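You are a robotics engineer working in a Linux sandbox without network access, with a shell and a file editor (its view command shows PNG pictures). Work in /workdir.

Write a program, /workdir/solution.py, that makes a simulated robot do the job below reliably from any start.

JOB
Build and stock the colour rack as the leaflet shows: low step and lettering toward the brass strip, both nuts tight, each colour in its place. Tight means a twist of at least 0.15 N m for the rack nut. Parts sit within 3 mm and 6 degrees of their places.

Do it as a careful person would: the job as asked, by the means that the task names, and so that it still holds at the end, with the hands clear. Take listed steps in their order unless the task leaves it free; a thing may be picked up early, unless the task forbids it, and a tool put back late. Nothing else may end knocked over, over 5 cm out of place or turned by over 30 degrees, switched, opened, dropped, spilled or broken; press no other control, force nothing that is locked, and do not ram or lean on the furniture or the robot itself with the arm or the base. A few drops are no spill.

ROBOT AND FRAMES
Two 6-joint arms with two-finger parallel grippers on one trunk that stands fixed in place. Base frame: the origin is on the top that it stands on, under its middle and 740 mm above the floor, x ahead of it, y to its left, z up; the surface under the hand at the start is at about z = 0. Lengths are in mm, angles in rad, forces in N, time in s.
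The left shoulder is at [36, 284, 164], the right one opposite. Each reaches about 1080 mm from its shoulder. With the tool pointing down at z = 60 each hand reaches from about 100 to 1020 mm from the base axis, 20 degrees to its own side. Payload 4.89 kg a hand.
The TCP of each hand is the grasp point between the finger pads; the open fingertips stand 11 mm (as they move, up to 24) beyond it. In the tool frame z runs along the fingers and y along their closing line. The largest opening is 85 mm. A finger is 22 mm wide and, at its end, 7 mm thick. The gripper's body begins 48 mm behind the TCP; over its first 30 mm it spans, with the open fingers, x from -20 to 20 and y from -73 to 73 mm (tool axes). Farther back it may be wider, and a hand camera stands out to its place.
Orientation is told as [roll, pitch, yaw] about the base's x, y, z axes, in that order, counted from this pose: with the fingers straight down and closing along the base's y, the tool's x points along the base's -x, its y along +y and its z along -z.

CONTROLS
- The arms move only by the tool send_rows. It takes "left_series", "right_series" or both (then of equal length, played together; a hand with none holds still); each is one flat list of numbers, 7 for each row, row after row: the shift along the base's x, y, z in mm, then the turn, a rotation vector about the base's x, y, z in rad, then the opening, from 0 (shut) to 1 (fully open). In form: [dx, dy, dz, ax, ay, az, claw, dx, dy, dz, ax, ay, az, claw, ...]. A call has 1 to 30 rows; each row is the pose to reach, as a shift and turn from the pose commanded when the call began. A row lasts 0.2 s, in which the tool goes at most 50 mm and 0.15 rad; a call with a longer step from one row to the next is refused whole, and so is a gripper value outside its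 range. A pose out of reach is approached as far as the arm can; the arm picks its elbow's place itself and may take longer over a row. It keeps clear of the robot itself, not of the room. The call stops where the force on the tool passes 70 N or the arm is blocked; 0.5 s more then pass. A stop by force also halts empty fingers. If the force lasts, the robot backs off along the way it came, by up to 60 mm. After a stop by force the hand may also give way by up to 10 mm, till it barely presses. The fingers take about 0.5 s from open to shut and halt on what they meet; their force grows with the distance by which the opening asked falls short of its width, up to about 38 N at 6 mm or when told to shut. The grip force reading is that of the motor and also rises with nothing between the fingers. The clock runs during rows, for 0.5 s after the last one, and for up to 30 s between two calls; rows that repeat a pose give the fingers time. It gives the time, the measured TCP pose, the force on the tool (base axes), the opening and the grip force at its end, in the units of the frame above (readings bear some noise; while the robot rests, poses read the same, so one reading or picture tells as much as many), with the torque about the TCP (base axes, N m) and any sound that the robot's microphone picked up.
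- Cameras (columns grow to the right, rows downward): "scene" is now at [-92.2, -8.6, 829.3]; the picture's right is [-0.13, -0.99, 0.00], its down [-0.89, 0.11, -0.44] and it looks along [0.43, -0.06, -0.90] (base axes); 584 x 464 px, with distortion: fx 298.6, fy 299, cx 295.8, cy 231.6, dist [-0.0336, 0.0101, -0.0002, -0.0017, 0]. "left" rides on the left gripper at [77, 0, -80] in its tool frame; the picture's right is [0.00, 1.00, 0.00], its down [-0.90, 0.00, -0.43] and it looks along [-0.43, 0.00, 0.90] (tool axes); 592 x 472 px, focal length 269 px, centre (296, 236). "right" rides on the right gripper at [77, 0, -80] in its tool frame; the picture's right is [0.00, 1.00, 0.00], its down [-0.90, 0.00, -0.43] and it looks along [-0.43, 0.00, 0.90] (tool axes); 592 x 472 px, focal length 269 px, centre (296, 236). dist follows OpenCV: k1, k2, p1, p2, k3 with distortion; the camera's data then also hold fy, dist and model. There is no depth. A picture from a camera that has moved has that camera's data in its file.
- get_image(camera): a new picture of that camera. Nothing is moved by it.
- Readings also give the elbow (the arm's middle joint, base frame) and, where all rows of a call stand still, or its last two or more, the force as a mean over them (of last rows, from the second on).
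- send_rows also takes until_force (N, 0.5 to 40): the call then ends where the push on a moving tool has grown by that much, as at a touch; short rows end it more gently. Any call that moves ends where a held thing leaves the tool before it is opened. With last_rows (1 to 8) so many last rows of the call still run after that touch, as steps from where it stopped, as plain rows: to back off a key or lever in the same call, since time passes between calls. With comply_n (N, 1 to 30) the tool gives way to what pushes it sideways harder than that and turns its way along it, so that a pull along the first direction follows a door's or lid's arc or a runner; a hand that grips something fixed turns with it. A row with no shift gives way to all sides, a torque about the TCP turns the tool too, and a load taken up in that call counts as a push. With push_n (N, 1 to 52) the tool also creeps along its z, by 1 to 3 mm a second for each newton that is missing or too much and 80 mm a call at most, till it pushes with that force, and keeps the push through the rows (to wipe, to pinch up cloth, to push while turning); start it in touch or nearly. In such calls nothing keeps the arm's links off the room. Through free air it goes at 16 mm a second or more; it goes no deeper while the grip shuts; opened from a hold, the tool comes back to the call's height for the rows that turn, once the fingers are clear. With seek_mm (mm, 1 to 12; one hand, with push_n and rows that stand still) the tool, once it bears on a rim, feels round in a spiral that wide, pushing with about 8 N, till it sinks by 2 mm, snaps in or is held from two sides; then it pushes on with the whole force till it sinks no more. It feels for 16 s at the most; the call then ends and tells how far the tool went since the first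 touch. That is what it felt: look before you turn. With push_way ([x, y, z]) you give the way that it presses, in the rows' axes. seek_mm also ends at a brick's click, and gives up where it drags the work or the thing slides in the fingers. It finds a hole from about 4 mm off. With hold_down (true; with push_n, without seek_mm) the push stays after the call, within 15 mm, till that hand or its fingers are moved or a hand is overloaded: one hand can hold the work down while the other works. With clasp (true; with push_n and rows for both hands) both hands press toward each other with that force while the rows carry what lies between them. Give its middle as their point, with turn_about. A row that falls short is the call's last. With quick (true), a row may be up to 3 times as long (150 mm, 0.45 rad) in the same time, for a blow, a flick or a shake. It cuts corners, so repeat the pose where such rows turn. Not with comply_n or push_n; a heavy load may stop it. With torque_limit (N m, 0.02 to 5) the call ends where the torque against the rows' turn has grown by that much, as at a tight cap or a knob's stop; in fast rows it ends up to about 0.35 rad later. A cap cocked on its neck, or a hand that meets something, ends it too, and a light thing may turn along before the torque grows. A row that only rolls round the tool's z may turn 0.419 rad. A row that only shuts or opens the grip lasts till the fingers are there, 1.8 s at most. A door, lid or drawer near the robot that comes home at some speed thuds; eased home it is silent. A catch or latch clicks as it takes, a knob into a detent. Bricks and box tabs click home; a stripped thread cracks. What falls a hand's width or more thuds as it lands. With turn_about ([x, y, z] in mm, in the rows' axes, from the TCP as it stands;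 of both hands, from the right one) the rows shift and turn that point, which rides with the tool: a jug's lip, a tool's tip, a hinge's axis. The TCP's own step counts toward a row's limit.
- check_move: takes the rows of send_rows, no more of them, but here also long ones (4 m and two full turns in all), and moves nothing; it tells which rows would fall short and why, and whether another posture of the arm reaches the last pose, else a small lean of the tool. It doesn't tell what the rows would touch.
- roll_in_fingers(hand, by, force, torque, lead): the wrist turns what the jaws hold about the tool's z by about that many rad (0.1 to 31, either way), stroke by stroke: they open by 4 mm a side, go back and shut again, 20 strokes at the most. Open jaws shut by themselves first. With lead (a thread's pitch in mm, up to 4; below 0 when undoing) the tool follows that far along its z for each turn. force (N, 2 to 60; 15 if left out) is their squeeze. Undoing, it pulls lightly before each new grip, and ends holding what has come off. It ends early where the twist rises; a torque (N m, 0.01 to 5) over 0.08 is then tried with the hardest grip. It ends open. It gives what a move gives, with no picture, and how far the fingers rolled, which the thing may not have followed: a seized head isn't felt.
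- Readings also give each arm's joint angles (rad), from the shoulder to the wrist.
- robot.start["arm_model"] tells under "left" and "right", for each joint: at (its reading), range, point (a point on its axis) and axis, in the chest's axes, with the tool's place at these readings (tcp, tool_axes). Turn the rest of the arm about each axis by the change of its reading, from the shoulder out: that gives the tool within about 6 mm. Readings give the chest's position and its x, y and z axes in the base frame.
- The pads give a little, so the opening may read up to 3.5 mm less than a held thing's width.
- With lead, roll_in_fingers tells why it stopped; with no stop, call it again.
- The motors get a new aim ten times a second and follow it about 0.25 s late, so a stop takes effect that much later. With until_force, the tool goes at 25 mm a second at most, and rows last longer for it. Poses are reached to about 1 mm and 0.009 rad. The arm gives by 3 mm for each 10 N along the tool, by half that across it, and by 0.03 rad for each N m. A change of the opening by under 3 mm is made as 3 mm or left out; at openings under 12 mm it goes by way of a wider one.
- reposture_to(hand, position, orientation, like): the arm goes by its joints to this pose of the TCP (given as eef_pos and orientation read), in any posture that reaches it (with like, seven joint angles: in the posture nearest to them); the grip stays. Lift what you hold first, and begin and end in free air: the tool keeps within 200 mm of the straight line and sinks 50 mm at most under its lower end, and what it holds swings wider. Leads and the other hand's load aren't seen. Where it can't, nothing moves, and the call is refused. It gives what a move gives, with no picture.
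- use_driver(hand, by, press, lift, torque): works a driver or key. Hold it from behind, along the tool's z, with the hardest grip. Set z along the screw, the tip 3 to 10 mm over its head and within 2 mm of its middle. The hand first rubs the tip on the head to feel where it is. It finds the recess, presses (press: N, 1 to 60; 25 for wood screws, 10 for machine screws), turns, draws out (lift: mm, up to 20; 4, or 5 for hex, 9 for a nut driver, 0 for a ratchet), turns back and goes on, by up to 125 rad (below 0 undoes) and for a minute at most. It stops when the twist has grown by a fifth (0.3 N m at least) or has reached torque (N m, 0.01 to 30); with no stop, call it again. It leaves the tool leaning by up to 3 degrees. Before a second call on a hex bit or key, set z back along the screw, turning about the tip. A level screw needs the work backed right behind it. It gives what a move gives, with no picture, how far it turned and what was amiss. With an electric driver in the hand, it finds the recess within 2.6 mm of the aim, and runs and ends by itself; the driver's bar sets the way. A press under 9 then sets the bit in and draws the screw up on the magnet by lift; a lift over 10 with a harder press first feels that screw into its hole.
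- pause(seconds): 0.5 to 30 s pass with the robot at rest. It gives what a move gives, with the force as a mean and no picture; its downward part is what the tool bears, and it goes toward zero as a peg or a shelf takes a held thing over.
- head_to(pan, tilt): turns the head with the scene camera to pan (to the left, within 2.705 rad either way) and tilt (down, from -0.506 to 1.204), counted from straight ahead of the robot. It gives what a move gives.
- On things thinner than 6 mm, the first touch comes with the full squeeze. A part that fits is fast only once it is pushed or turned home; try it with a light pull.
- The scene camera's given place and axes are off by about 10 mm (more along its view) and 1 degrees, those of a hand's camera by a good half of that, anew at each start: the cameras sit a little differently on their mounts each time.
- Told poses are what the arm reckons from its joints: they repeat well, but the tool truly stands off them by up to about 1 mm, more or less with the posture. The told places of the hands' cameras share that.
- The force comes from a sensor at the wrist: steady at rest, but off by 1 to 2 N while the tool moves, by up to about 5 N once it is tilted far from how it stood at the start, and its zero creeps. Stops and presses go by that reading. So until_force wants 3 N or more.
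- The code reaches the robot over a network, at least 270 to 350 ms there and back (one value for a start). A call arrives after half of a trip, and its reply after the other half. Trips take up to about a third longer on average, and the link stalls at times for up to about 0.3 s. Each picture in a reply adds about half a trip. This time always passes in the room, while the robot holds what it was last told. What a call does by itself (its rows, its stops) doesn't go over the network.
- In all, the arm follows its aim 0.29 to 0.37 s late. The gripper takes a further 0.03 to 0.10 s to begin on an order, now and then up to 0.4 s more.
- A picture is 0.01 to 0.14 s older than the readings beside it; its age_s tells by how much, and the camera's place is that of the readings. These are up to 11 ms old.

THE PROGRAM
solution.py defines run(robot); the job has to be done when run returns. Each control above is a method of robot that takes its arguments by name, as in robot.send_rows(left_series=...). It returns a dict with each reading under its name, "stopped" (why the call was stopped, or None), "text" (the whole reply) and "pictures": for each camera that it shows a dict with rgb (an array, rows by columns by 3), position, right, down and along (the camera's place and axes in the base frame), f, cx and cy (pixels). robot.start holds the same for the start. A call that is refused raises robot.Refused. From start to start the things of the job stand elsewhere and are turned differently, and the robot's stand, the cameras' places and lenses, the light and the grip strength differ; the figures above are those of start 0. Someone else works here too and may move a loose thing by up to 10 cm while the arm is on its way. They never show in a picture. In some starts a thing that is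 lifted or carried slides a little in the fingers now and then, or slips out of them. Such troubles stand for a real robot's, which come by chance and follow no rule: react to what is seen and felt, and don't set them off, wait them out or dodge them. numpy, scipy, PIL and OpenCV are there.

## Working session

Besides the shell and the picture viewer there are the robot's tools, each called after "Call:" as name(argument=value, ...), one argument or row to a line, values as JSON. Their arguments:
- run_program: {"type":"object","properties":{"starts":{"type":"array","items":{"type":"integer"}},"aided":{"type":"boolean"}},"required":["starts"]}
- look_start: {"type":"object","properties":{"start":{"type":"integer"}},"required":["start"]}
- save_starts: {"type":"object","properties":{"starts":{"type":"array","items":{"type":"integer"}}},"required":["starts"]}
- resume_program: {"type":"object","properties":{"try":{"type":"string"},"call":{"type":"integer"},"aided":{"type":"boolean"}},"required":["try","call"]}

Start 0 reads:
clock: 0.0
left_eef_pos: [524.3, 201.4, 293.8]
left_orientation: [0.0, -0.002, 0.002]
left_wrist_force: [0.0, 0.0, 0.0]
left_moment: [0.0, 0.0, 0.0]
left_opening: 85.0
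left_finger_force: 0.1
left_joint angles: [0.176, 0.016, 0.0, 1.691, 1.709, 1.571, 0.178]
left_elbow: [64.9, 412.1, 589.0]
right_eef_pos: [518.3, -214.8, 314.5]
right_orientation: [0.0, 0.0, 0.0]
right_wrist_force: [0.0, 0.0, 0.0]
right_moment: [0.0, 0.0, 0.0]
right_opening: 85.0
right_finger_force: 0.0
right_joint angles: [0.15, -0.016, 0.0, 1.669, 1.653, 1.571, 0.15]
right_elbow: [51.8, -414.1, 589.0]
chest position: [-0.1, 0.3, 164.1]
chest axes: [[1.0, 0.0, 0.0], [0.0, 1.0, 0.0], [0.0, 0.0, 1.0]]
head pan, tilt: [-0.127, 1.119]
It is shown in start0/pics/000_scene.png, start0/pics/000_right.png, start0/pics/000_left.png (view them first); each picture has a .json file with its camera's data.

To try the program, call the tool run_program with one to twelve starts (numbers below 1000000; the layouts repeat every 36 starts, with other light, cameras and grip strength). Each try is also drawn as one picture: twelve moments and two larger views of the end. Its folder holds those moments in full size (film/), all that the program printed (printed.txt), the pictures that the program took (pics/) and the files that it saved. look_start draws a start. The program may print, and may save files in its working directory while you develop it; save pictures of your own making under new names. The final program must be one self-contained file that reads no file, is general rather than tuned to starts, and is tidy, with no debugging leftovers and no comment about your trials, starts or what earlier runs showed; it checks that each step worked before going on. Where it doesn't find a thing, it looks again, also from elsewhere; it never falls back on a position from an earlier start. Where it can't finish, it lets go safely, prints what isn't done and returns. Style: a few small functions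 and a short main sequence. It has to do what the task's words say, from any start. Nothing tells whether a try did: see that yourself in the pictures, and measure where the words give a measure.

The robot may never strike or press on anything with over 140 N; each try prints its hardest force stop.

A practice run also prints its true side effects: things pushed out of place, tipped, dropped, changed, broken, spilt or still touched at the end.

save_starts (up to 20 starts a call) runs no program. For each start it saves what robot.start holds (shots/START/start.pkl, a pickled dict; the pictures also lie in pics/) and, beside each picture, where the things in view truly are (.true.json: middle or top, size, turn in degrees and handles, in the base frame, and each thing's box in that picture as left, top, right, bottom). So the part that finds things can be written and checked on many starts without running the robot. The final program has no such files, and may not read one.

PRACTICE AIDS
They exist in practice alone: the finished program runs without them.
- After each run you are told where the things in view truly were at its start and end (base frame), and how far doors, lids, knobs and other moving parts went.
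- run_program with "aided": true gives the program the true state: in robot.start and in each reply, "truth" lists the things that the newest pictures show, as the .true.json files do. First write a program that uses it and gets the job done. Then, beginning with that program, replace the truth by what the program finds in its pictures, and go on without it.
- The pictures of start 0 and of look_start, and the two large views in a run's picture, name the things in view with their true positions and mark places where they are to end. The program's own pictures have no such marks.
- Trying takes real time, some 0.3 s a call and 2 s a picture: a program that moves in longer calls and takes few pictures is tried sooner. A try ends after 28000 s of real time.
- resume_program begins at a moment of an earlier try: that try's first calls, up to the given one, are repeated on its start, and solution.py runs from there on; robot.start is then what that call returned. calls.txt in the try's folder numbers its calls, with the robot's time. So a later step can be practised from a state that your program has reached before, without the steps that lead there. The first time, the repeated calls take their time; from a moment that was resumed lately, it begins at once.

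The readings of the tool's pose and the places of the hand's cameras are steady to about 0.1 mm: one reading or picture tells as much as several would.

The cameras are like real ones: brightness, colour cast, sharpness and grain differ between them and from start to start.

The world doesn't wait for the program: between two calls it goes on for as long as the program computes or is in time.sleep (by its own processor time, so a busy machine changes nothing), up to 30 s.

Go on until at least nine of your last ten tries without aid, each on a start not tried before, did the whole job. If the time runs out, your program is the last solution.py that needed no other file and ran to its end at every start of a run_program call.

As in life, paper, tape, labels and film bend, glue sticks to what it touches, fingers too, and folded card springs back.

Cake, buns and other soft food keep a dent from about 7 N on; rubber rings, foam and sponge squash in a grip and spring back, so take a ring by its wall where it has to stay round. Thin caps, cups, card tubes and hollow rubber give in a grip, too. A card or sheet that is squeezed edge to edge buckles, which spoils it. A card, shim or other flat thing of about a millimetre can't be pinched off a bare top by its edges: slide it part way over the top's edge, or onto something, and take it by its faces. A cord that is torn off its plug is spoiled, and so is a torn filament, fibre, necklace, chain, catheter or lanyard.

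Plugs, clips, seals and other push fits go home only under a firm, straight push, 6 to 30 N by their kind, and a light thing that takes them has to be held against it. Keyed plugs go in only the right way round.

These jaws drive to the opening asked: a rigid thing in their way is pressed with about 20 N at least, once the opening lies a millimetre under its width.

```bash
cd /workdir; ls -laR . | head -50; cat start0/pics/*.json; nproc; free -g; python3 -c "import cv2, scipy, numpy; print(cv2.__version__, scipy.__version__, numpy.__version__)"
```

```text
.:
total 16
drwxr-xr-x  4 agent agent 4096 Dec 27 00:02 .
drwxr-xr-x 22 root  root  4096 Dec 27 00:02 ..
drwxr-xr-x  2 agent agent 4096 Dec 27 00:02 pics
drwxr-xr-x  3 agent agent 4096 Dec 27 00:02 start0

./pics:
total 8
drwxr-xr-x 2 agent agent 4096 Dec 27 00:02 .
drwxr-xr-x 4 agent agent 4096 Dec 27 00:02 ..

./start0:
total 12
drwxr-xr-x 3 agent agent 4096 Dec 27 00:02 .
drwxr-xr-x 4 agent agent 4096 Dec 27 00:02 ..
drwxr-xr-x 2 agent agent 4096 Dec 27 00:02 pics

./start0/pics:
total 1056
drwxr-xr-x 2 agent agent   4096 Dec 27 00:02 .
drwxr-xr-x 3 agent agent   4096 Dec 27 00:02 ..
-rw-r--r-- 1 agent agent    191 Jan  1  1970 000_left.json
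-rw-r--r-- 1 agent agent 384636 Jan  1  1970 000_left.png
-rw-r--r-- 1 agent agent    195 Jan  1  1970 000_right.json
-rw-r--r-- 1 agent agent 330140 Jan  1  1970 000_right.png
-rw-r--r-- 1 agent agent    273 Jan  1  1970 000_scene.json
-rw-r--r-- 1 agent agent 342350 Jan  1  1970 000_scene.png
{"position": [447.8, 200.5, 373.8], "right": [-0.0015, 1.0, -0.0006], "down": [0.9023, 0.0016, 0.431], "along": [0.431, 0.0001, -0.9023], "f": 268.9, "cx": 296.0, "cy": 236.0, "age_s": 0.032}{"position": [441.4, -214.6, 394.9], "right": [0.0004, 1.0, -0.0001], "down": [0.9036, -0.0002, 0.4285], "along": [0.4285, -0.0003, -0.9036], "f": 268.9, "cx": 296.0, "cy": 236.0, "age_s": 0.026}{"position": [-92.2, -8.6, 829.3], "right": [-0.1263, -0.992, 0.0], "down": [-0.8925, 0.1137, -0.4365], "along": [0.433, -0.0551, -0.8997], "f": 298.6, "cx": 295.8, "cy": 231.6, "fy": 299.0, "dist": [-0.0336, 0.0101, -0.0002, -0.0017, 0], "model": "radial", "age_s": 0.034}2
               total        used        free      shared  buff/cache   available
Mem:               3           0           3           0           0           3
Swap:              0           0           0
4.12.0 1.16.1 2.3.5
```

View /workdir/start0/pics/000_scene.png

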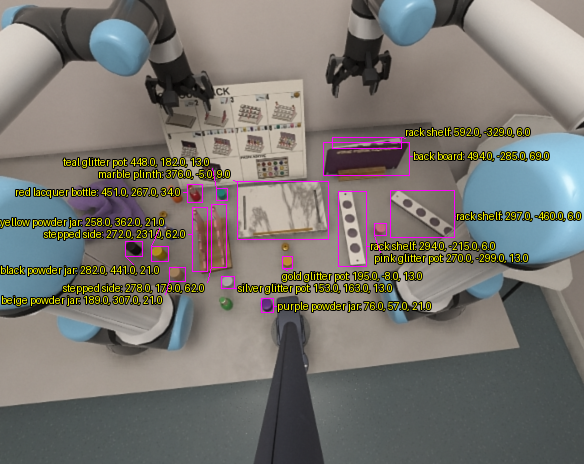

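View /workdir/start0/pics/000_left.png

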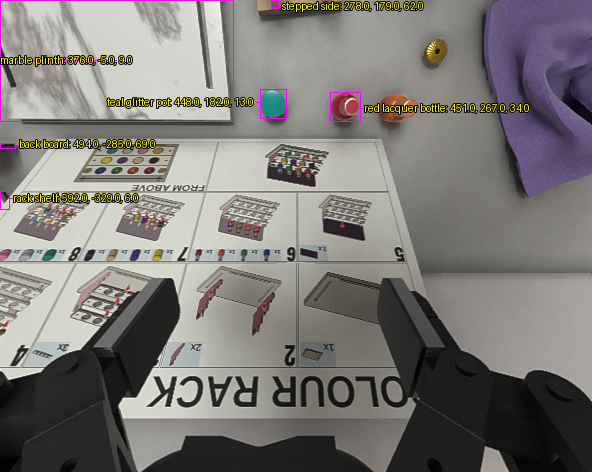

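View /workdir/start0/pics/000_right.png

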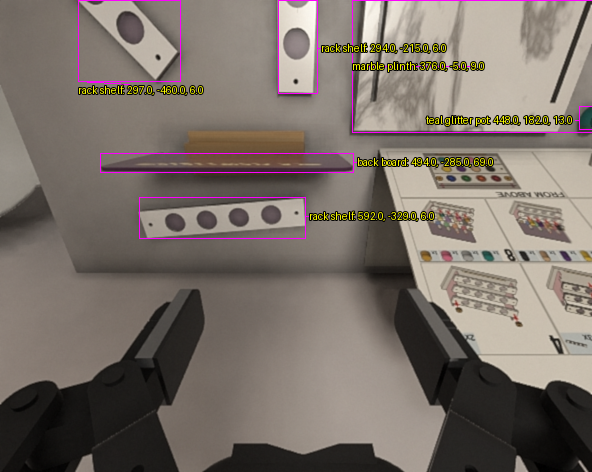

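Call:
save_starts(
  starts=[0,1,2,3,4,5,6,7,8,9,10,11],
)

```text
shots/0: start.pkl, pics/000_scene.true.json, pics/000_right.true.json, pics/000_left.true.json
shots/1: start.pkl, pics/000_scene.true.json, pics/000_right.true.json, pics/000_left.true.json
shots/2: start.pkl, pics/000_scene.true.json, pics/000_right.true.json, pics/000_left.true.json
shots/3: start.pkl, pics/000_scene.true.json, pics/000_right.true.json, pics/000_left.true.json
shots/4: start.pkl, pics/000_scene.true.json, pics/000_right.true.json, pics/000_left.true.json
shots/5: start.pkl, pics/000_scene.true.json, pics/000_right.true.json, pics/000_left.true.json
shots/6: start.pkl, pics/000_scene.true.json, pics/000_right.true.json, pics/000_left.true.json
shots/7: start.pkl, pics/000_scene.true.json, pics/000_right.true.json, pics/000_left.true.json
shots/8: start.pkl, pics/000_scene.true.json, pics/000_right.true.json, pics/000_left.true.json
shots/9: start.pkl, pics/000_scene.true.json, pics/000_right.true.json, pics/000_left.true.json
shots/10: start.pkl, pics/000_scene.true.json, pics/000_right.true.json, pics/000_left.true.json
shots/11: start.pkl, pics/000_scene.true.json, pics/000_right.true.json, pics/000_left.true.json
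```

Call:
look_start(
  start=1,
)

```text
clock: 0.0
left_eef_pos: [561.1, 3.2, 314.3]
left_orientation: [0.0, 0.0, 0.0]
left_wrist_force: [0.0, 0.0, 0.0]
left_moment: [0.0, 0.0, 0.0]
left_opening: 85.2
left_finger_force: 0.0
left_joint angles: [0.487, 0.349, 0.0, 1.239, 1.59, 1.571, 0.487]
left_elbow: [184.9, 345.9, 563.1]
right_eef_pos: [554.0, -442.4, 275.7]
right_orientation: [0.0, 0.0, 0.0]
right_wrist_force: [0.0, 0.0, 0.0]
right_moment: [0.0, 0.0, 0.0]
right_opening: 85.2
right_finger_force: 0.0
right_joint angles: [-0.319, -0.023, 0.0, 1.775, 1.754, 1.571, -0.321]
right_elbow: [53.0, -409.9, 588.8]
chest position: [0.1, -0.0, 164.1]
chest axes: [[1.0, 0.0, 0.0], [0.0, 1.0, 0.0], [0.0, 0.0, 1.0]]
head pan, tilt: [-0.253, 1.063]
pictures: runs/002_start1/pics/000_scene.png, runs/002_start1/pics/000_right.png, runs/002_start1/pics/000_left.png
```

```bash
cd /workdir; ls -R shots/0 runs; for c in scene left right; do echo $c; cat shots/0/pics/000_$c.true.json; echo; done; python3 -c "
import pickle
d=pickle.load(open('shots/0/start.pkl','rb'))
for k,v in d.items():
    if k=='pictures':
        for c,p in v.items(): print(c,{a:(b if a!='rgb' else b.shape) for a,b in p.items()})
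    else: print(k,repr(v))
"
```

```text
runs:
002_start1

runs/002_start1:
pics

runs/002_start1/pics:
000_left.json
000_left.png
000_right.json
000_right.png
000_scene.json
000_scene.png

shots/0:
pics
start.pkl

shots/0/pics:
000_left.json
000_left.png
000_left.true.json
000_right.json
000_right.png
000_right.true.json
000_scene.json
000_scene.png
000_scene.true.json
scene
{"time_s": 0.0, "things": [{"name": "marble plinth", "centre": [376.0, -5.0, 9.0], "size": [270.0, 180.0, 18.0], "yaw": -90.0, "tilt": 0, "foot_top_z": [0.0, 18.0], "box": [237, 181, 328, 239]}, {"name": "stepped side", "centre": [272.0, 231.0, 62.0], "size": [6.0, 160.0, 111.0], "yaw": -84.0, "tilt": 0, "foot_top_z": [6.0, 117.0], "box": [192, 207, 207, 271]}, {"name": "stepped side", "centre": [278.0, 179.0, 62.0], "size": [6.0, 160.0, 111.0], "yaw": -84.0, "tilt": 0, "foot_top_z": [6.0, 117.0], "box": [211, 204, 226, 267]}, {"name": "rack shelf", "centre": [294.0, -215.0, 6.0], "size": [252.0, 44.0, 11.0], "yaw": -1.0, "tilt": 0, "foot_top_z": [0.0, 11.0], "box": [338, 191, 366, 266]}, {"name": "rack shelf", "centre": [592.0, -329.0, 6.0], "size": [252.0, 44.0, 11.0], "yaw": -85.0, "tilt": 0, "foot_top_z": [0.0, 11.0], "box": [332, 137, 401, 148]}, {"name": "rack shelf", "centre": [297.0, -460.0, 6.0], "size": [252.0, 44.0, 11.0], "yaw": 42.0, "tilt": 0, "foot_top_z": [0.0, 11.0], "box": [390, 190, 454, 237]}, {"name": "back board", "centre": [494.0, -285.0, 69.0], "size": [252.0, 4.0, 128.0], "yaw": -90.0, "tilt": 2, "foot_top_z": [5.0, 133.0], "box": [323, 142, 409, 175]}, {"name": "gold glitter pot", "centre": [195.0, -8.0, 13.0], "size": [30.0, 30.0, 26.0], "yaw": -155.0, "tilt": 0, "foot_top_z": [0.0, 26.0], "box": [282, 256, 292, 268]}, {"name": "pink glitter pot", "centre": [270.0, -299.0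, 13.0], "size": [30.0, 30.0, 26.0], "yaw": -161.0, "tilt": 0, "foot_top_z": [0.0, 26.0], "box": [374, 223, 386, 235]}, {"name": "silver glitter pot", "centre": [153.0, 163.0, 13.0], "size": [30.0, 30.0, 26.0], "yaw": 66.0, "tilt": 0, "foot_top_z": [0.0, 26.0], "box": [221, 276, 234, 288]}, {"name": "teal glitter pot", "centre": [448.0, 182.0, 13.0], "size": [30.0, 30.0, 26.0], "yaw": 117.0, "tilt": 0, "foot_top_z": [0.0, 26.0], "box": [216, 188, 227, 200]}, {"name": "black powder jar", "centre": [282.0, 441.0, 21.0], "size": [30.0, 30.0, 42.0], "yaw": -134.0, "tilt": 0, "foot_top_z": [0.0, 42.0], "box": [125, 241, 142, 256]}, {"name": "beige powder jar", "centre": [189.0, 307.0, 21.0], "size": [30.0, 30.0, 42.0], "yaw": 95.0, "tilt": 0, "foot_top_z": [0.0, 42.0], "box": [169, 267, 185, 281]}, {"name": "purple powder jar", "centre": [76.0, 57.0, 21.0], "size": [30.0, 30.0, 42.0], "yaw": -98.0, "tilt": 0, "foot_top_z": [0.0, 42.0], "box": [261, 298, 273, 312]}, {"name": "yellow powder jar", "centre": [258.0, 362.0, 21.0], "size": [30.0, 30.0, 42.0], "yaw": 25.0, "tilt": 0, "foot_top_z": [0.0, 42.0], "box": [151, 246, 168, 261]}, {"name": "red lacquer bottle", "centre": [451.0, 267.0, 34.0], "size": [30.0, 30.0, 68.0], "yaw": 9.0, "tilt": 0, "foot_top_z": [0.0, 68.0], "box": [187, 184, 202, 202]}]}
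left
{"time_s": 0.0, "things": [{"name": "marble plinth", "centre": [376.0, -5.0, 9.0], "size": [270.0, 180.0, 18.0], "yaw": -90.0, "tilt": 0, "foot_top_z": [0.0, 18.0], "box": [0, 0, 233, 121]}, {"name": "stepped side", "centre": [272.0, 231.0, 62.0], "size": [6.0, 160.0, 111.0], "yaw": -84.0, "tilt": 0, "foot_top_z": [6.0, 117.0]}, {"name": "stepped side", "centre": [278.0, 179.0, 62.0], "size": [6.0, 160.0, 111.0], "yaw": -84.0, "tilt": 0, "foot_top_z": [6.0, 117.0], "box": [271, 0, 278, 8]}, {"name": "rack shelf", "centre": [294.0, -215.0, 6.0], "size": [252.0, 44.0, 11.0], "yaw": -1.0, "tilt": 0, "foot_top_z": [0.0, 11.0]}, {"name": "rack shelf", "centre": [592.0, -329.0, 6.0], "size": [252.0, 44.0, 11.0], "yaw": -85.0, "tilt": 0, "foot_top_z": [0.0, 11.0], "box": [0, 191, 9, 209]}, {"name": "rack shelf", "centre": [297.0, -460.0, 6.0], "size": [252.0, 44.0, 11.0], "yaw": 42.0, "tilt": 0, "foot_top_z": [0.0, 11.0]}, {"name": "back board", "centre": [494.0, -285.0, 69.0], "size": [252.0, 4.0, 128.0], "yaw": -90.0, "tilt": 2, "foot_top_z": [5.0, 133.0], "box": [0, 143, 15, 148]}, {"name": "gold glitter pot", "centre": [195.0, -8.0, 13.0], "size": [30.0, 30.0, 26.0], "yaw": -155.0, "tilt": 0, "foot_top_z": [0.0, 26.0]}, {"name": "pink glitter pot", "centre": [270.0, -299.0, 13.0], "size": [30.0, 30.0, 26.0], "yaw": -161.0, "tilt": 0, "foot_top_z": [0.0, 26.0]}, {"name": "silver glitter pot", "centre": [153.0, 163.0, 13.0], "size": [30.0, 30.0, 26.0], "yaw": 66.0, "tilt": 0, "foot_top_z": [0.0, 26.0]}, {"name": "teal glitter pot", "centre": [448.0, 182.0, 13.0], "size": [30.0, 30.0, 26.0], "yaw": 117.0, "tilt": 0, "foot_top_z": [0.0, 26.0], "box": [260, 89, 286, 118]}, {"name": "black powder jar", "centre": [282.0, 441.0, 21.0], "size": [30.0, 30.0, 42.0], "yaw": -134.0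, "tilt": 0, "foot_top_z": [0.0, 42.0]}, {"name": "beige powder jar", "centre": [189.0, 307.0, 21.0], "size": [30.0, 30.0, 42.0], "yaw": 95.0, "tilt": 0, "foot_top_z": [0.0, 42.0]}, {"name": "purple powder jar", "centre": [76.0, 57.0, 21.0], "size": [30.0, 30.0, 42.0], "yaw": -98.0, "tilt": 0, "foot_top_z": [0.0, 42.0]}, {"name": "yellow powder jar", "centre": [258.0, 362.0, 21.0], "size": [30.0, 30.0, 42.0], "yaw": 25.0, "tilt": 0, "foot_top_z": [0.0, 42.0]}, {"name": "red lacquer bottle", "centre": [451.0, 267.0, 34.0], "size": [30.0, 30.0, 68.0], "yaw": 9.0, "tilt": 0, "foot_top_z": [0.0, 68.0], "box": [330, 92, 360, 121]}]}
right
{"time_s": 0.0, "things": [{"name": "marble plinth", "centre": [376.0, -5.0, 9.0], "size": [270.0, 180.0, 18.0], "yaw": -90.0, "tilt": 0, "foot_top_z": [0.0, 18.0], "box": [352, 0, 592, 132]}, {"name": "stepped side", "centre": [272.0, 231.0, 62.0], "size": [6.0, 160.0, 111.0], "yaw": -84.0, "tilt": 0, "foot_top_z": [6.0, 117.0]}, {"name": "stepped side", "centre": [278.0, 179.0, 62.0], "size": [6.0, 160.0, 111.0], "yaw": -84.0, "tilt": 0, "foot_top_z": [6.0, 117.0]}, {"name": "rack shelf", "centre": [294.0, -215.0, 6.0], "size": [252.0, 44.0, 11.0], "yaw": -1.0, "tilt": 0, "foot_top_z": [0.0, 11.0], "box": [278, 0, 317, 93]}, {"name": "rack shelf", "centre": [592.0, -329.0, 6.0], "size": [252.0, 44.0, 11.0], "yaw": -85.0, "tilt": 0, "foot_top_z": [0.0, 11.0], "box": [139, 197, 305, 238]}, {"name": "rack shelf", "centre": [297.0, -460.0, 6.0], "size": [252.0, 44.0, 11.0], "yaw": 42.0, "tilt": 0, "foot_top_z": [0.0, 11.0], "box": [78, 0, 180, 81]}, {"name": "back board", "centre": [494.0, -285.0, 69.0], "size": [252.0, 4.0, 128.0], "yaw": -90.0, "tilt": 2, "foot_top_z": [5.0, 133.0], "box": [100, 153, 353, 172]}, {"name": "gold glitter pot",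 "centre": [195.0, -8.0, 13.0], "size": [30.0, 30.0, 26.0], "yaw": -155.0, "tilt": 0, "foot_top_z": [0.0, 26.0]}, {"name": "pink glitter pot", "centre": [270.0, -299.0, 13.0], "size": [30.0, 30.0, 26.0], "yaw": -161.0, "tilt": 0, "foot_top_z": [0.0, 26.0]}, {"name": "silver glitter pot", "centre": [153.0, 163.0, 13.0], "size": [30.0, 30.0, 26.0], "yaw": 66.0, "tilt": 0, "foot_top_z": [0.0, 26.0]}, {"name": "teal glitter pot", "centre": [448.0, 182.0, 13.0], "size": [30.0, 30.0, 26.0], "yaw": 117.0, "tilt": 0, "foot_top_z": [0.0, 26.0], "box": [579, 106, 592, 129]}, {"name": "black powder jar", "centre": [282.0, 441.0, 21.0], "size": [30.0, 30.0, 42.0], "yaw": -134.0, "tilt": 0, "foot_top_z": [0.0, 42.0]}, {"name": "beige powder jar", "centre": [189.0, 307.0, 21.0], "size": [30.0, 30.0, 42.0], "yaw": 95.0, "tilt": 0, "foot_top_z": [0.0, 42.0]}, {"name": "purple powder jar", "centre": [76.0, 57.0, 21.0], "size": [30.0, 30.0, 42.0], "yaw": -98.0, "tilt": 0, "foot_top_z": [0.0, 42.0]}, {"name": "yellow powder jar", "centre": [258.0, 362.0, 21.0], "size": [30.0, 30.0, 42.0], "yaw": 25.0, "tilt": 0, "foot_top_z": [0.0, 42.0]}, {"name": "red lacquer bottle", "centre": [451.0, 267.0, 34.0], "size": [30.0, 30.0, 68.0], "yaw": 9.0, "tilt": 0, "foot_top_z": [0.0, 68.0]}]}
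stopped None
text 'clock: 0.0\nleft_eef_pos: [524.3, 201.4, 293.8]\nleft_orientation: [0.0, -0.002, 0.002]\nleft_wrist_force: [0.0, 0.0, 0.0]\nleft_moment: [0.0, 0.0, 0.0]\nleft_opening: 85.0\nleft_finger_force: 0.1\nleft_joint angles: [0.176, 0.016, 0.0, 1.691, 1.709, 1.571, 0.178]\nleft_elbow: [64.9, 412.1, 589.0]\nright_eef_pos: [518.3, -214.8, 314.5]\nright_orientation: [0.0, 0.0, 0.0]\nright_wrist_force: [0.0, 0.0, 0.0]\nright_moment: [0.0, 0.0, 0.0]\nright_opening: 85.0\nright_finger_force: 0.0\nright_joint angles: [0.15, -0.016, 0.0, 1.669, 1.653, 1.571, 0.15]\nright_elbow: [51.8, -414.1, 589.0]\nchest position: [-0.1, 0.3, 164.1]\nchest axes: [[1.0, 0.0, 0.0], [0.0, 1.0, 0.0], [0.0, 0.0, 1.0]]\nhead pan, tilt: [-0.127, 1.119]'
clock 0.0
left_eef_pos [524.3, 201.4, 293.8]
left_orientation [0.0, -0.002, 0.002]
left_wrist_force [0.0, 0.0, 0.0]
left_moment [0.0, 0.0, 0.0]
left_opening 85.0
left_finger_force 0.1
left_joint angles [0.176, 0.016, 0.0, 1.691, 1.709, 1.571, 0.178]
left_elbow [64.9, 412.1, 589.0]
right_eef_pos [518.3, -214.8, 314.5]
right_orientation [0.0, 0.0, 0.0]
right_wrist_force [0.0, 0.0, 0.0]
right_moment [0.0, 0.0, 0.0]
right_opening 85.0
right_finger_force 0.0
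right_joint angles [0.15, -0.016, 0.0, 1.669, 1.653, 1.571, 0.15]
right_elbow [51.8, -414.1, 589.0]
chest position [-0.1, 0.3, 164.1]
chest axes [[1.0, 0.0, 0.0], [0.0, 1.0, 0.0], [0.0, 0.0, 1.0]]
head pan, tilt [-0.127, 1.119]
scene {'position': array([-92.2,  -8.6, 829.3]), 'right': array([-0.1263, -0.992 ,  0.    ]), 'down': array([-0.8925,  0.1137, -0.4365]), 'along': array([ 0.433 , -0.0551, -0.8997]), 'f': 298.6, 'cx': 295.8, 'cy': 231.6, 'fy': 299.0, 'dist': array([-0.0336,  0.0101, -0.0002, -0.0017,  0.    ]), 'model': 'radial', 'age_s': 0.034, 'rgb': (464, 584, 3)}
right {'position': array([ 441.4, -214.6,  394.9]), 'right': array([ 4.e-04,  1.e+00, -1.e-04]), 'down': array([ 9.036e-01, -2.000e-04,  4.285e-01]), 'along': array([ 4.285e-01, -3.000e-04, -9.036e-01]), 'f': 268.9, 'cx': 296.0, 'cy': 236.0, 'age_s': 0.026, 'rgb': (472, 592, 3)}
left {'position': array([447.8, 200.5, 373.8]), 'right': array([-1.5e-03,  1.0e+00, -6.0e-04]), 'down': array([0.9023, 0.0016, 0.431 ]), 'along': array([ 4.310e-01,  1.000e-04, -9.023e-01]), 'f': 268.9, 'cx': 296.0, 'cy': 236.0, 'age_s': 0.032, 'rgb': (472, 592, 3)}
arm_model {'left': {'at': [0.17593, 0.01501, 0.0, 1.69175, 1.70885, 1.57097, 0.17785], 'range': [[-2.96706, 2.96706], [-1.65806, 1.95477], [0.0, 0.0], [0.03491, 2.86234], [-1.15192, 4.76475], [-2.96706, 2.96706], [-3.05433, 3.05433]], 'point': [[60.0, 420.0, 0.0], [35.8, 284.1, 0.0], [35.8, 284.1, 0.0], [65.1, 412.0, 425.0], [447.5, 344.0, 371.8], [425.2, 219.0, 371.8], [523.9, 201.5, 272.0]], 'axis': [[0.0, 0.0, -1.0], [0.175, 0.9846, 0.0], [0.0, 0.0, 0.0], [0.175, 0.9846, 0.0], [-0.175, -0.9846, 0.0], [0.9846, -0.175, 0.002], [-0.002, 0.0002, 1.0]], 'slides': [False, False, False, False, False, False, False], 'tcp': [524.2, 201.4, 130.0], 'tool_axes': [[-1.0, -0.0019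, -0.002], [-0.0019, 1.0, -0.0002], [0.002, -0.0002, -1.0]]}, 'right': {'at': [0.1508, -0.01588, 0.0, 1.66871, 1.65213, 1.57045, 0.15027], 'range': [[-2.96706, 2.96706], [-1.65806, 1.95477], [0.0, 0.0], [0.03491, 2.86234], [-1.15192, 4.76475], [-2.96706, 2.96706], [-3.05433, 3.05433]], 'point': [[60.0, -420.0, 0.0], [39.3, -283.6, 0.0], [39.3, -283.6, 0.0], [52.3, -414.1, 425.0], [438.5, -355.4, 392.9], [419.5, -229.9, 392.9], [518.3, -214.8, 292.8]], 'axis': [[0.0, 0.0, 1.0], [-0.1502, 0.9887, 0.0], [0.0, 0.0, 0.0], [-0.1502, 0.9887, 0.0], [0.1502, -0.9887, 0.0], [-0.9887, -0.1502, 0.0006], [-0.0007, 0.0003, -1.0]], 'slides': [False, False, False, False, False, False, False], 'tcp': [518.2, -214.8, 150.7], 'tool_axes': [[-1.0, -0.0004, 0.0007], [-0.0004, 1.0, 0.0003], [-0.0007, 0.0003, -1.0]]}}
```

View /workdir/runs/002_start1/pics/000_scene.png

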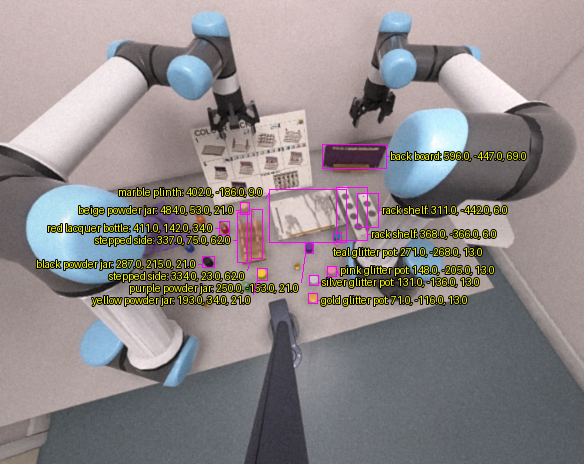

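```bash
cd /workdir; mkdir -p tmp; python3 -c "
import pickle,cv2,numpy as np
ims=[]
for s in range(12):
    d=pickle.load(open(f'shots/{s}/start.pkl','rb'))
    im=d['pictures']['scene']['rgb'][:,:,::-1]
    ims.append(im)
    print(s,im.shape,d['left_eef_pos'],d['right_eef_pos'],d['head pan, tilt'],d['chest position'],d['pictures']['scene']['position'],d['pictures']['scene']['f'],d['pictures']['left']['f'],d['pictures']['right']['f'],d['pictures']['left']['rgb'].shape)
for k in range(3):
    a=np.vstack([np.hstack(ims[k*4:k*4+2]),np.hstack(ims[k*4+2:k*4+4])])
    cv2.imwrite(f'tmp/sc{k}.png',cv2.resize(a,None,fx=1.5,fy=1.5,interpolation=cv2.INTER_CUBIC))
"
```

```text
0 (464, 584, 3) [524.3, 201.4, 293.8] [518.3, -214.8, 314.5] [-0.127, 1.119] [-0.1, 0.3, 164.1] [-92.2  -8.6 829.3] 298.6 268.9 268.9 (472, 592, 3)
1 (464, 584, 3) [561.1, 3.2, 314.3] [554.0, -442.4, 275.7] [-0.253, 1.063] [0.1, -0.0, 164.1] [-89.4 -18.2 833.2] 240.9 268.9 268.9 (472, 592, 3)
2 (464, 584, 3) [538.4, 157.5, 340.9] [518.0, -310.0, 271.9] [-0.105, 1.124] [0.0, -0.0, 164.0] [-92.3  -7.2 829. ] 251.0 268.9 268.9 (472, 592, 3)
3 (464, 584, 3) [551.9, 103.1, 270.7] [496.9, -414.6, 340.3] [-0.171, 1.079] [-0.1, 0.0, 164.2] [-89.4 -12.3 832.2] 256.8 268.9 268.9 (472, 592, 3)
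4 (464, 584, 3) [641.2, 89.5, 254.7] [496.6, -359.0, 262.9] [-0.302, 1.042] [-0.1, 0.0, 163.9] [-88.7 -22.3 834.9] 274.6 268.9 268.9 (472, 592, 3)
5 (464, 584, 3) [668.7, 433.6, 264.9] [541.4, -146.0, 312.6] [-0.113, 1.065] [0.0, -0.1, 164.0] [-87.7  -8.2 833.2] 307.7 268.9 268.9 (472, 592, 3)
6 (464, 584, 3) [511.5, 314.1, 249.0] [537.7, -162.3, 340.2] [-0.072, 1.148] [0.1, 0.1, 164.1] [-93.   -4.9 824.3] 268.5 268.9 268.9 (472, 592, 3)
7 (464, 584, 3) [542.6, 141.5, 285.0] [546.2, -294.6, 313.5] [-0.164, 1.059] [0.1, -0.1, 164.1] [-87.8 -11.9 833.5] 238.4 268.9 268.9 (472, 592, 3)
8 (464, 584, 3) [474.7, -7.1, 253.0] [402.5, -569.0, 275.2] [-0.545, 1.009] [-0.2, -0.1, 164.0] [-94.  -39.9 837.3] 310.8 268.9 268.9 (472, 592, 3)
9 (464, 584, 3) [533.7, 268.8, 279.8] [525.0, -196.7, 241.5] [-0.084, 1.089] [0.3, 0.1, 164.0] [-89.4  -5.9 831.5] 293.0 268.9 268.9 (472, 592, 3)
10 (464, 584, 3) [553.7, 90.8, 309.0] [435.1, -424.6, 333.5] [-0.244, 0.997] [-0.1, -0.1, 163.9] [-84.2 -19.  838.3] 308.9 268.9 268.9 (472, 592, 3)
11 (464, 584, 3) [641.5, 306.6, 254.1] [535.5, -166.1, 263.4] [-0.056, 1.068] [-0.1, 0.1, 164.1] [-87.6  -4.1 832.9] 260.7 268.9 268.9 (472, 592, 3)
```

View /workdir/tmp/sc0.png

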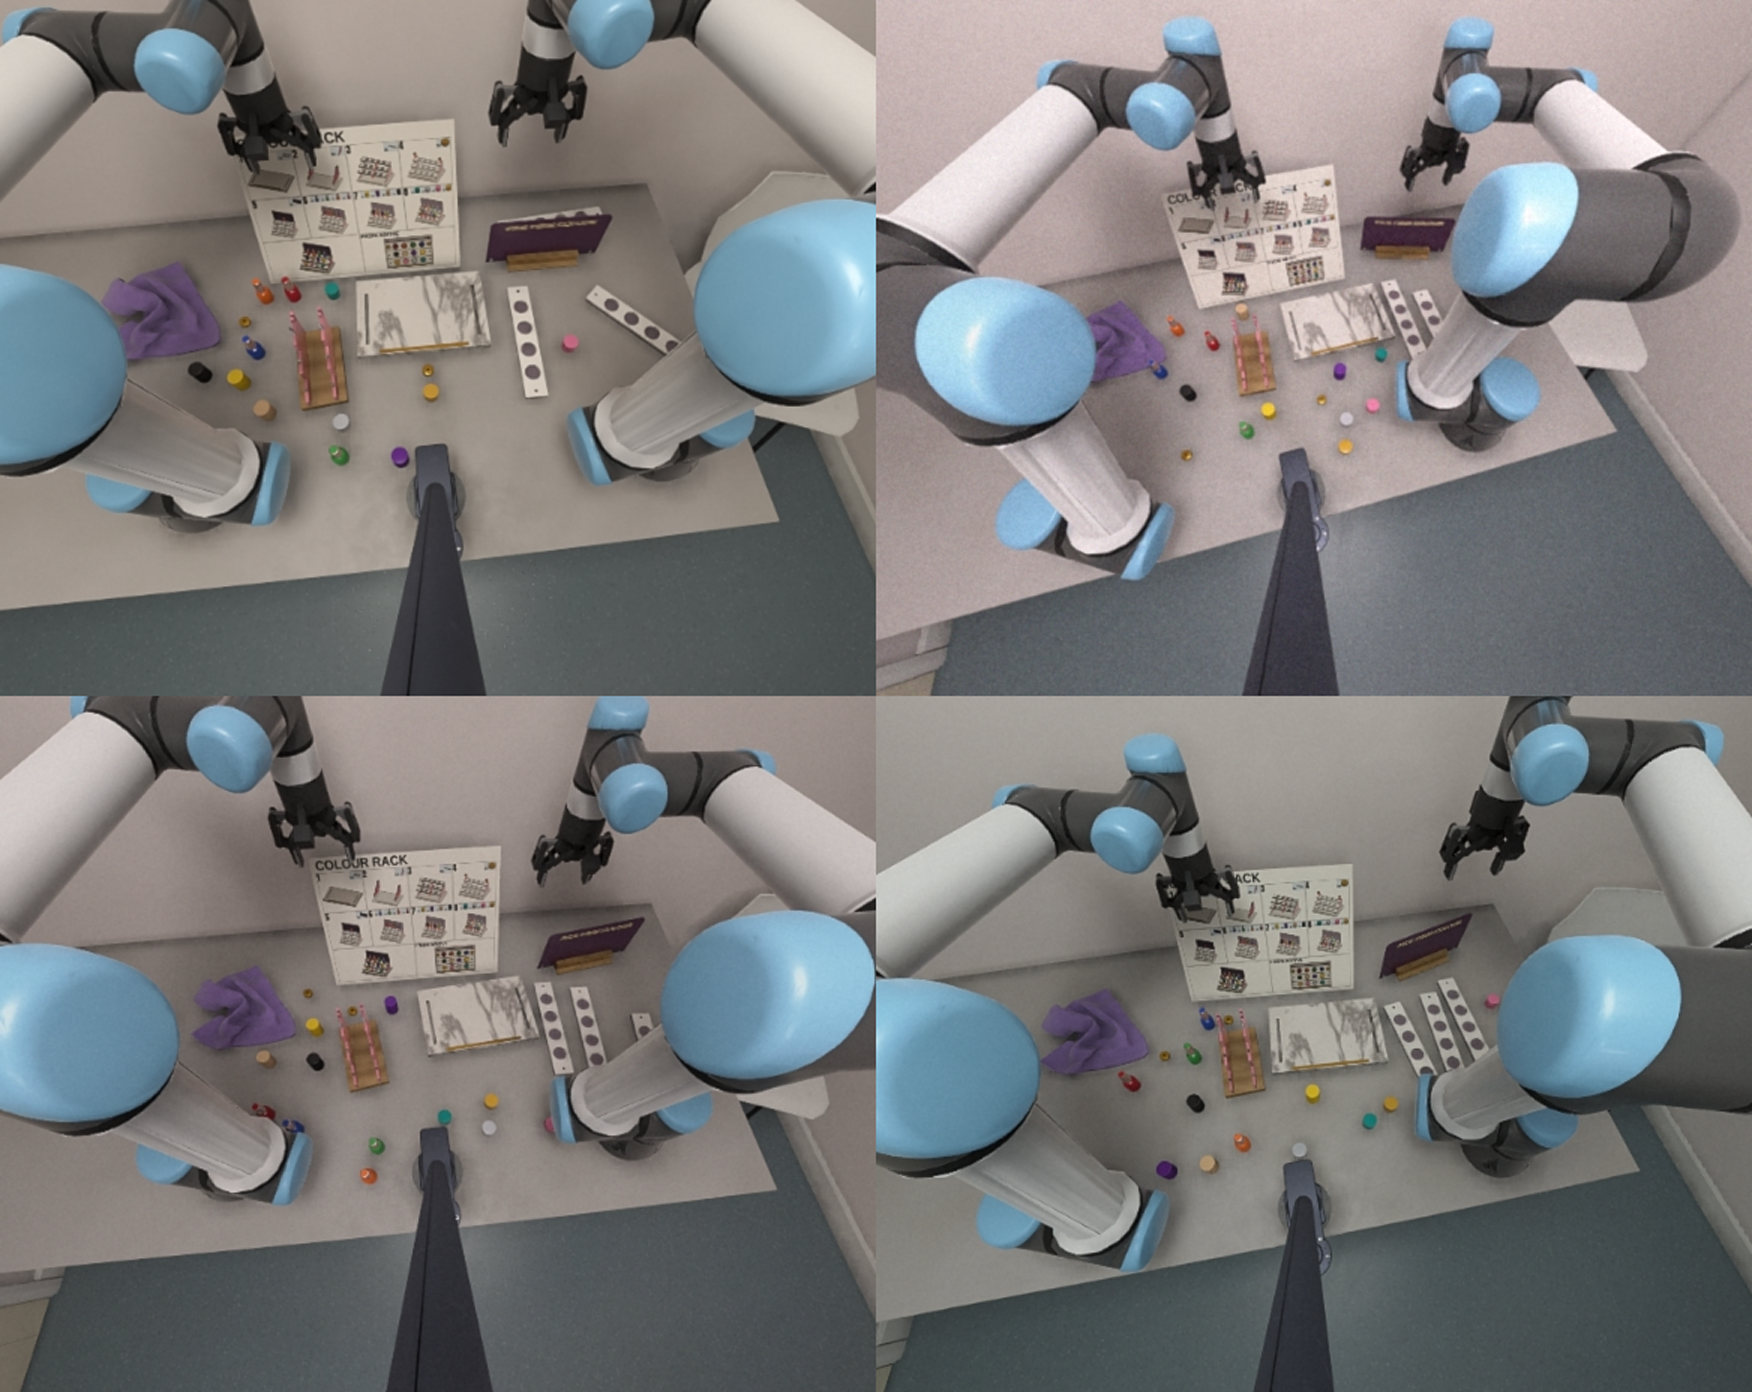

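View /workdir/tmp/sc1.png

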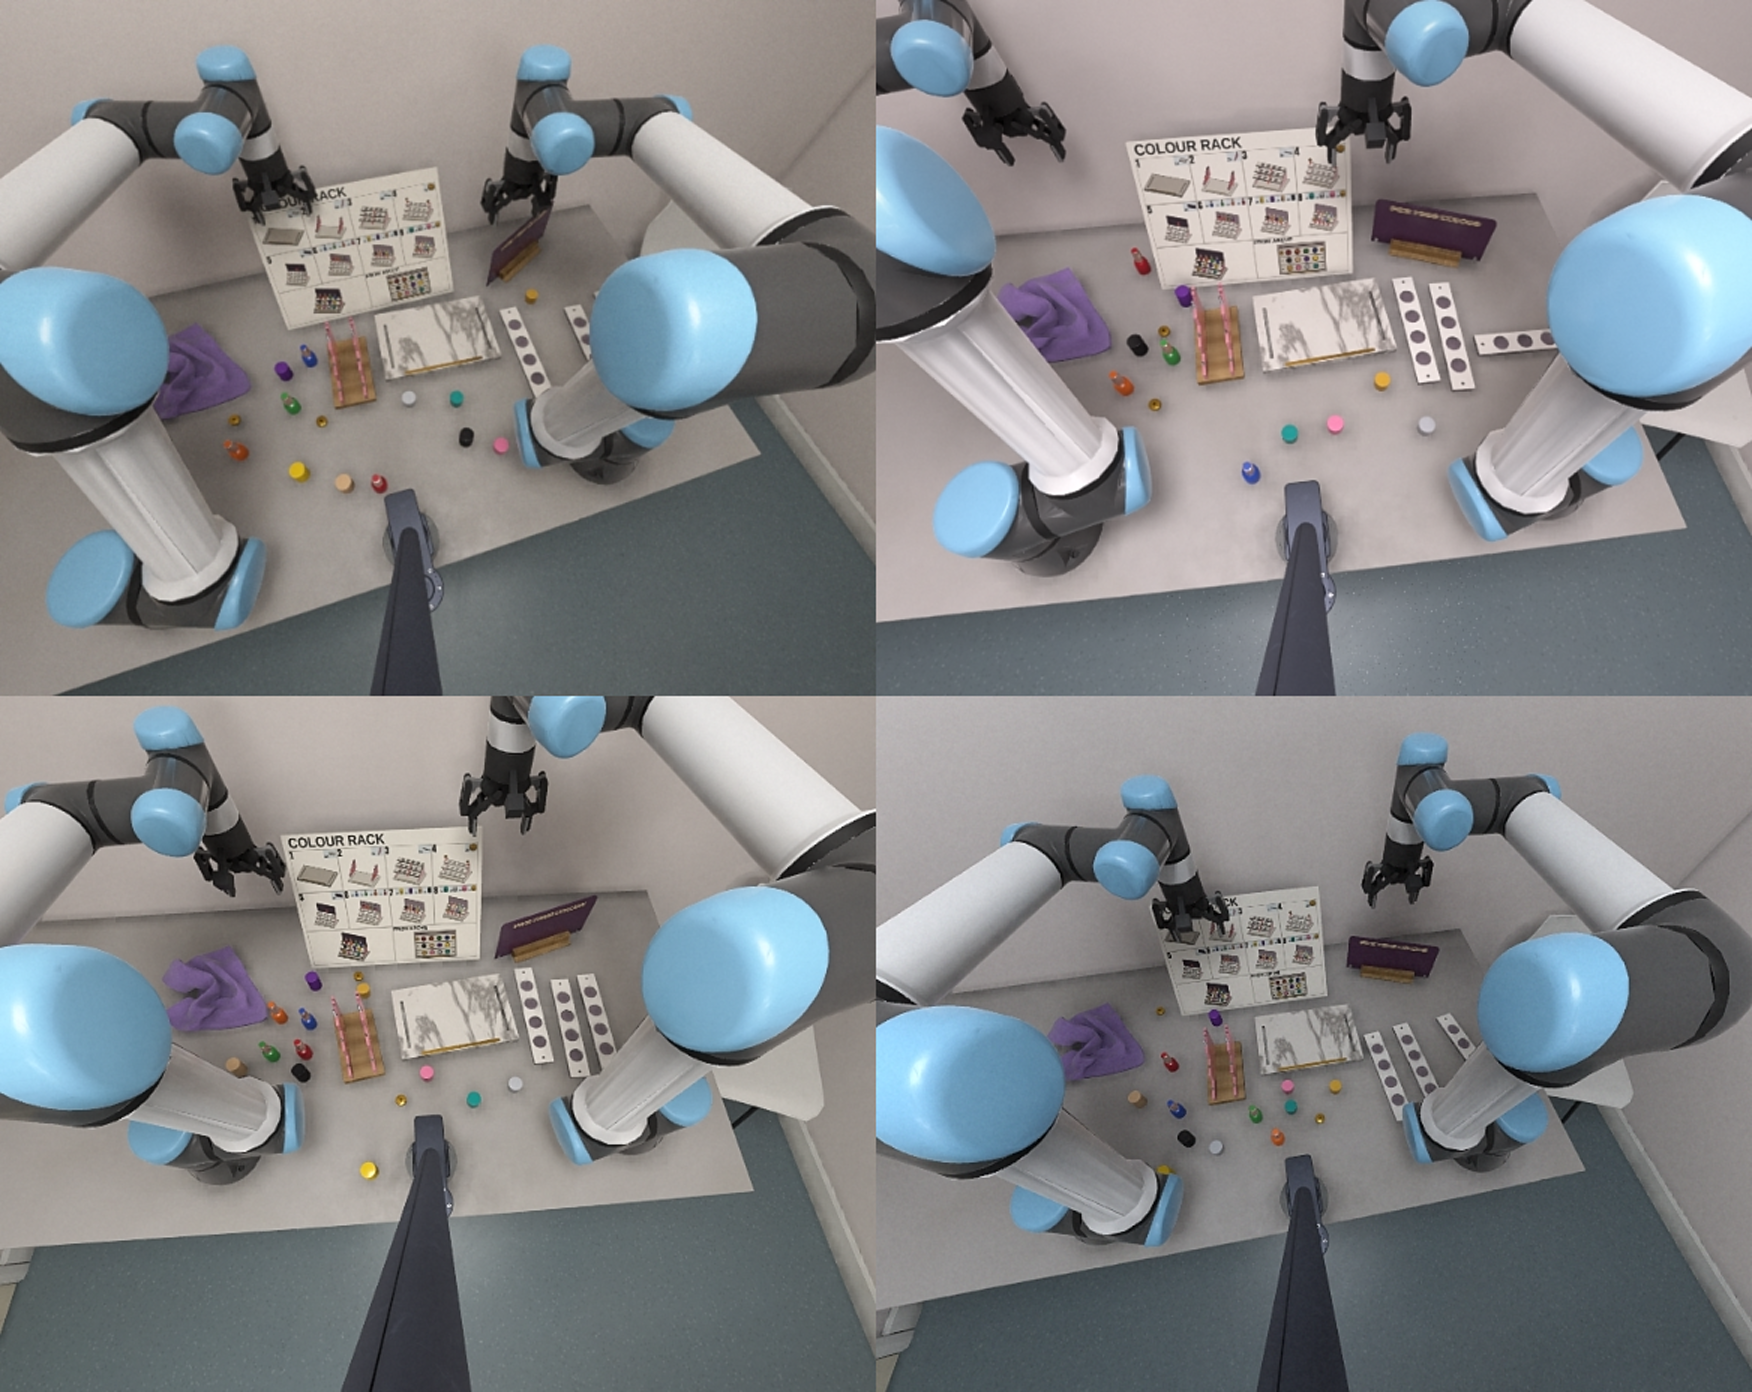

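View /workdir/tmp/sc2.png

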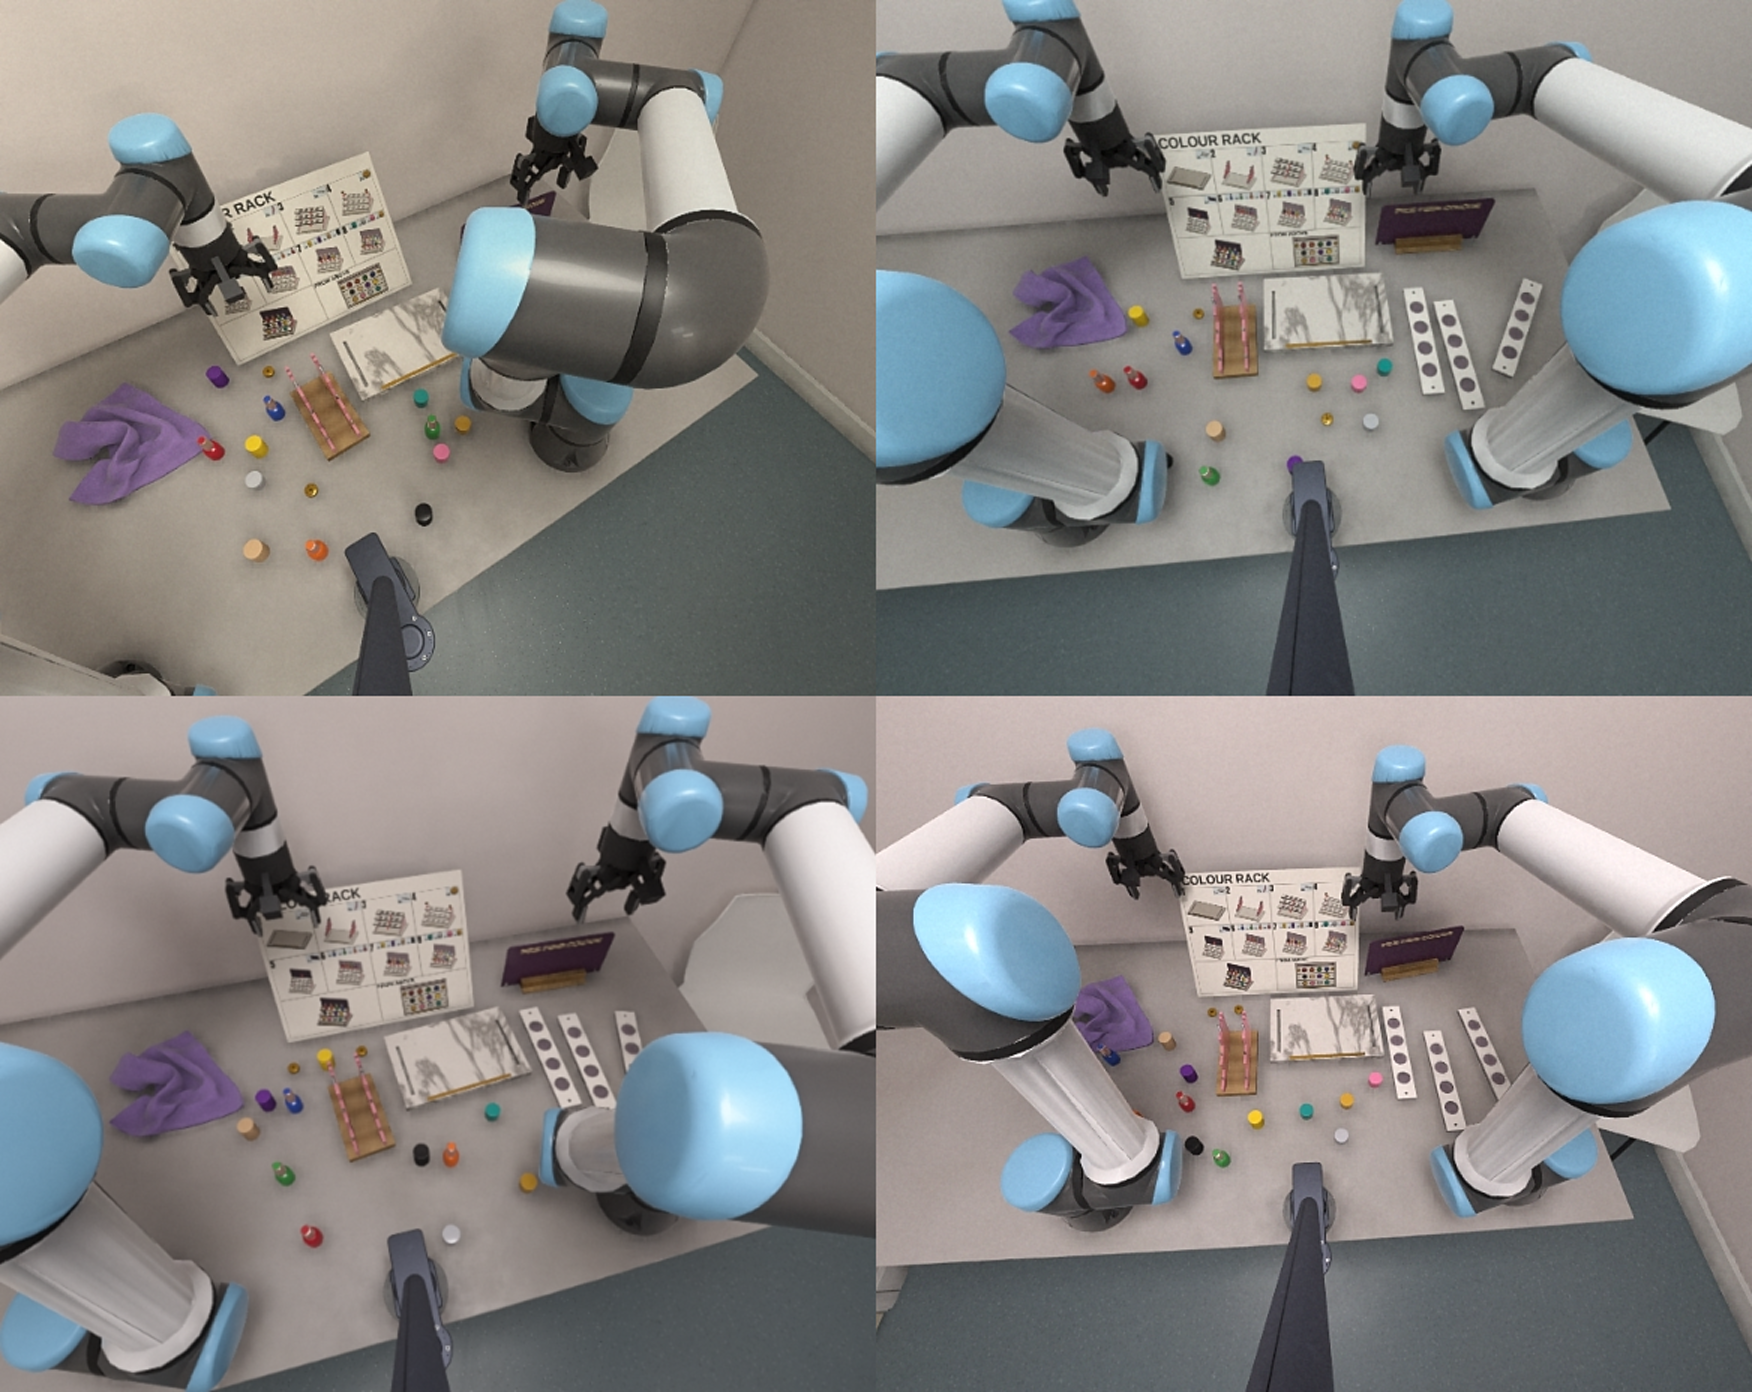

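Call:
save_starts(
  starts=[12,13,14,15,16,17,18,19,20,21,22,23],
)

```text
shots/12: start.pkl, pics/000_scene.true.json, pics/000_right.true.json, pics/000_left.true.json
shots/13: start.pkl, pics/000_scene.true.json, pics/000_right.true.json, pics/000_left.true.json
shots/14: start.pkl, pics/000_scene.true.json, pics/000_right.true.json, pics/000_left.true.json
shots/15: start.pkl, pics/000_scene.true.json, pics/000_right.true.json, pics/000_left.true.json
shots/16: start.pkl, pics/000_scene.true.json, pics/000_right.true.json, pics/000_left.true.json
shots/17: start.pkl, pics/000_scene.true.json, pics/000_right.true.json, pics/000_left.true.json
shots/18: start.pkl, pics/000_scene.true.json, pics/000_right.true.json, pics/000_left.true.json
shots/19: start.pkl, pics/000_scene.true.json, pics/000_right.true.json, pics/000_left.true.json
shots/20: start.pkl, pics/000_scene.true.json, pics/000_right.true.json, pics/000_left.true.json
shots/21: start.pkl, pics/000_scene.true.json, pics/000_right.true.json, pics/000_left.true.json
shots/22: start.pkl, pics/000_scene.true.json, pics/000_right.true.json, pics/000_left.true.json
shots/23: start.pkl, pics/000_scene.true.json, pics/000_right.true.json, pics/000_left.true.json
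```

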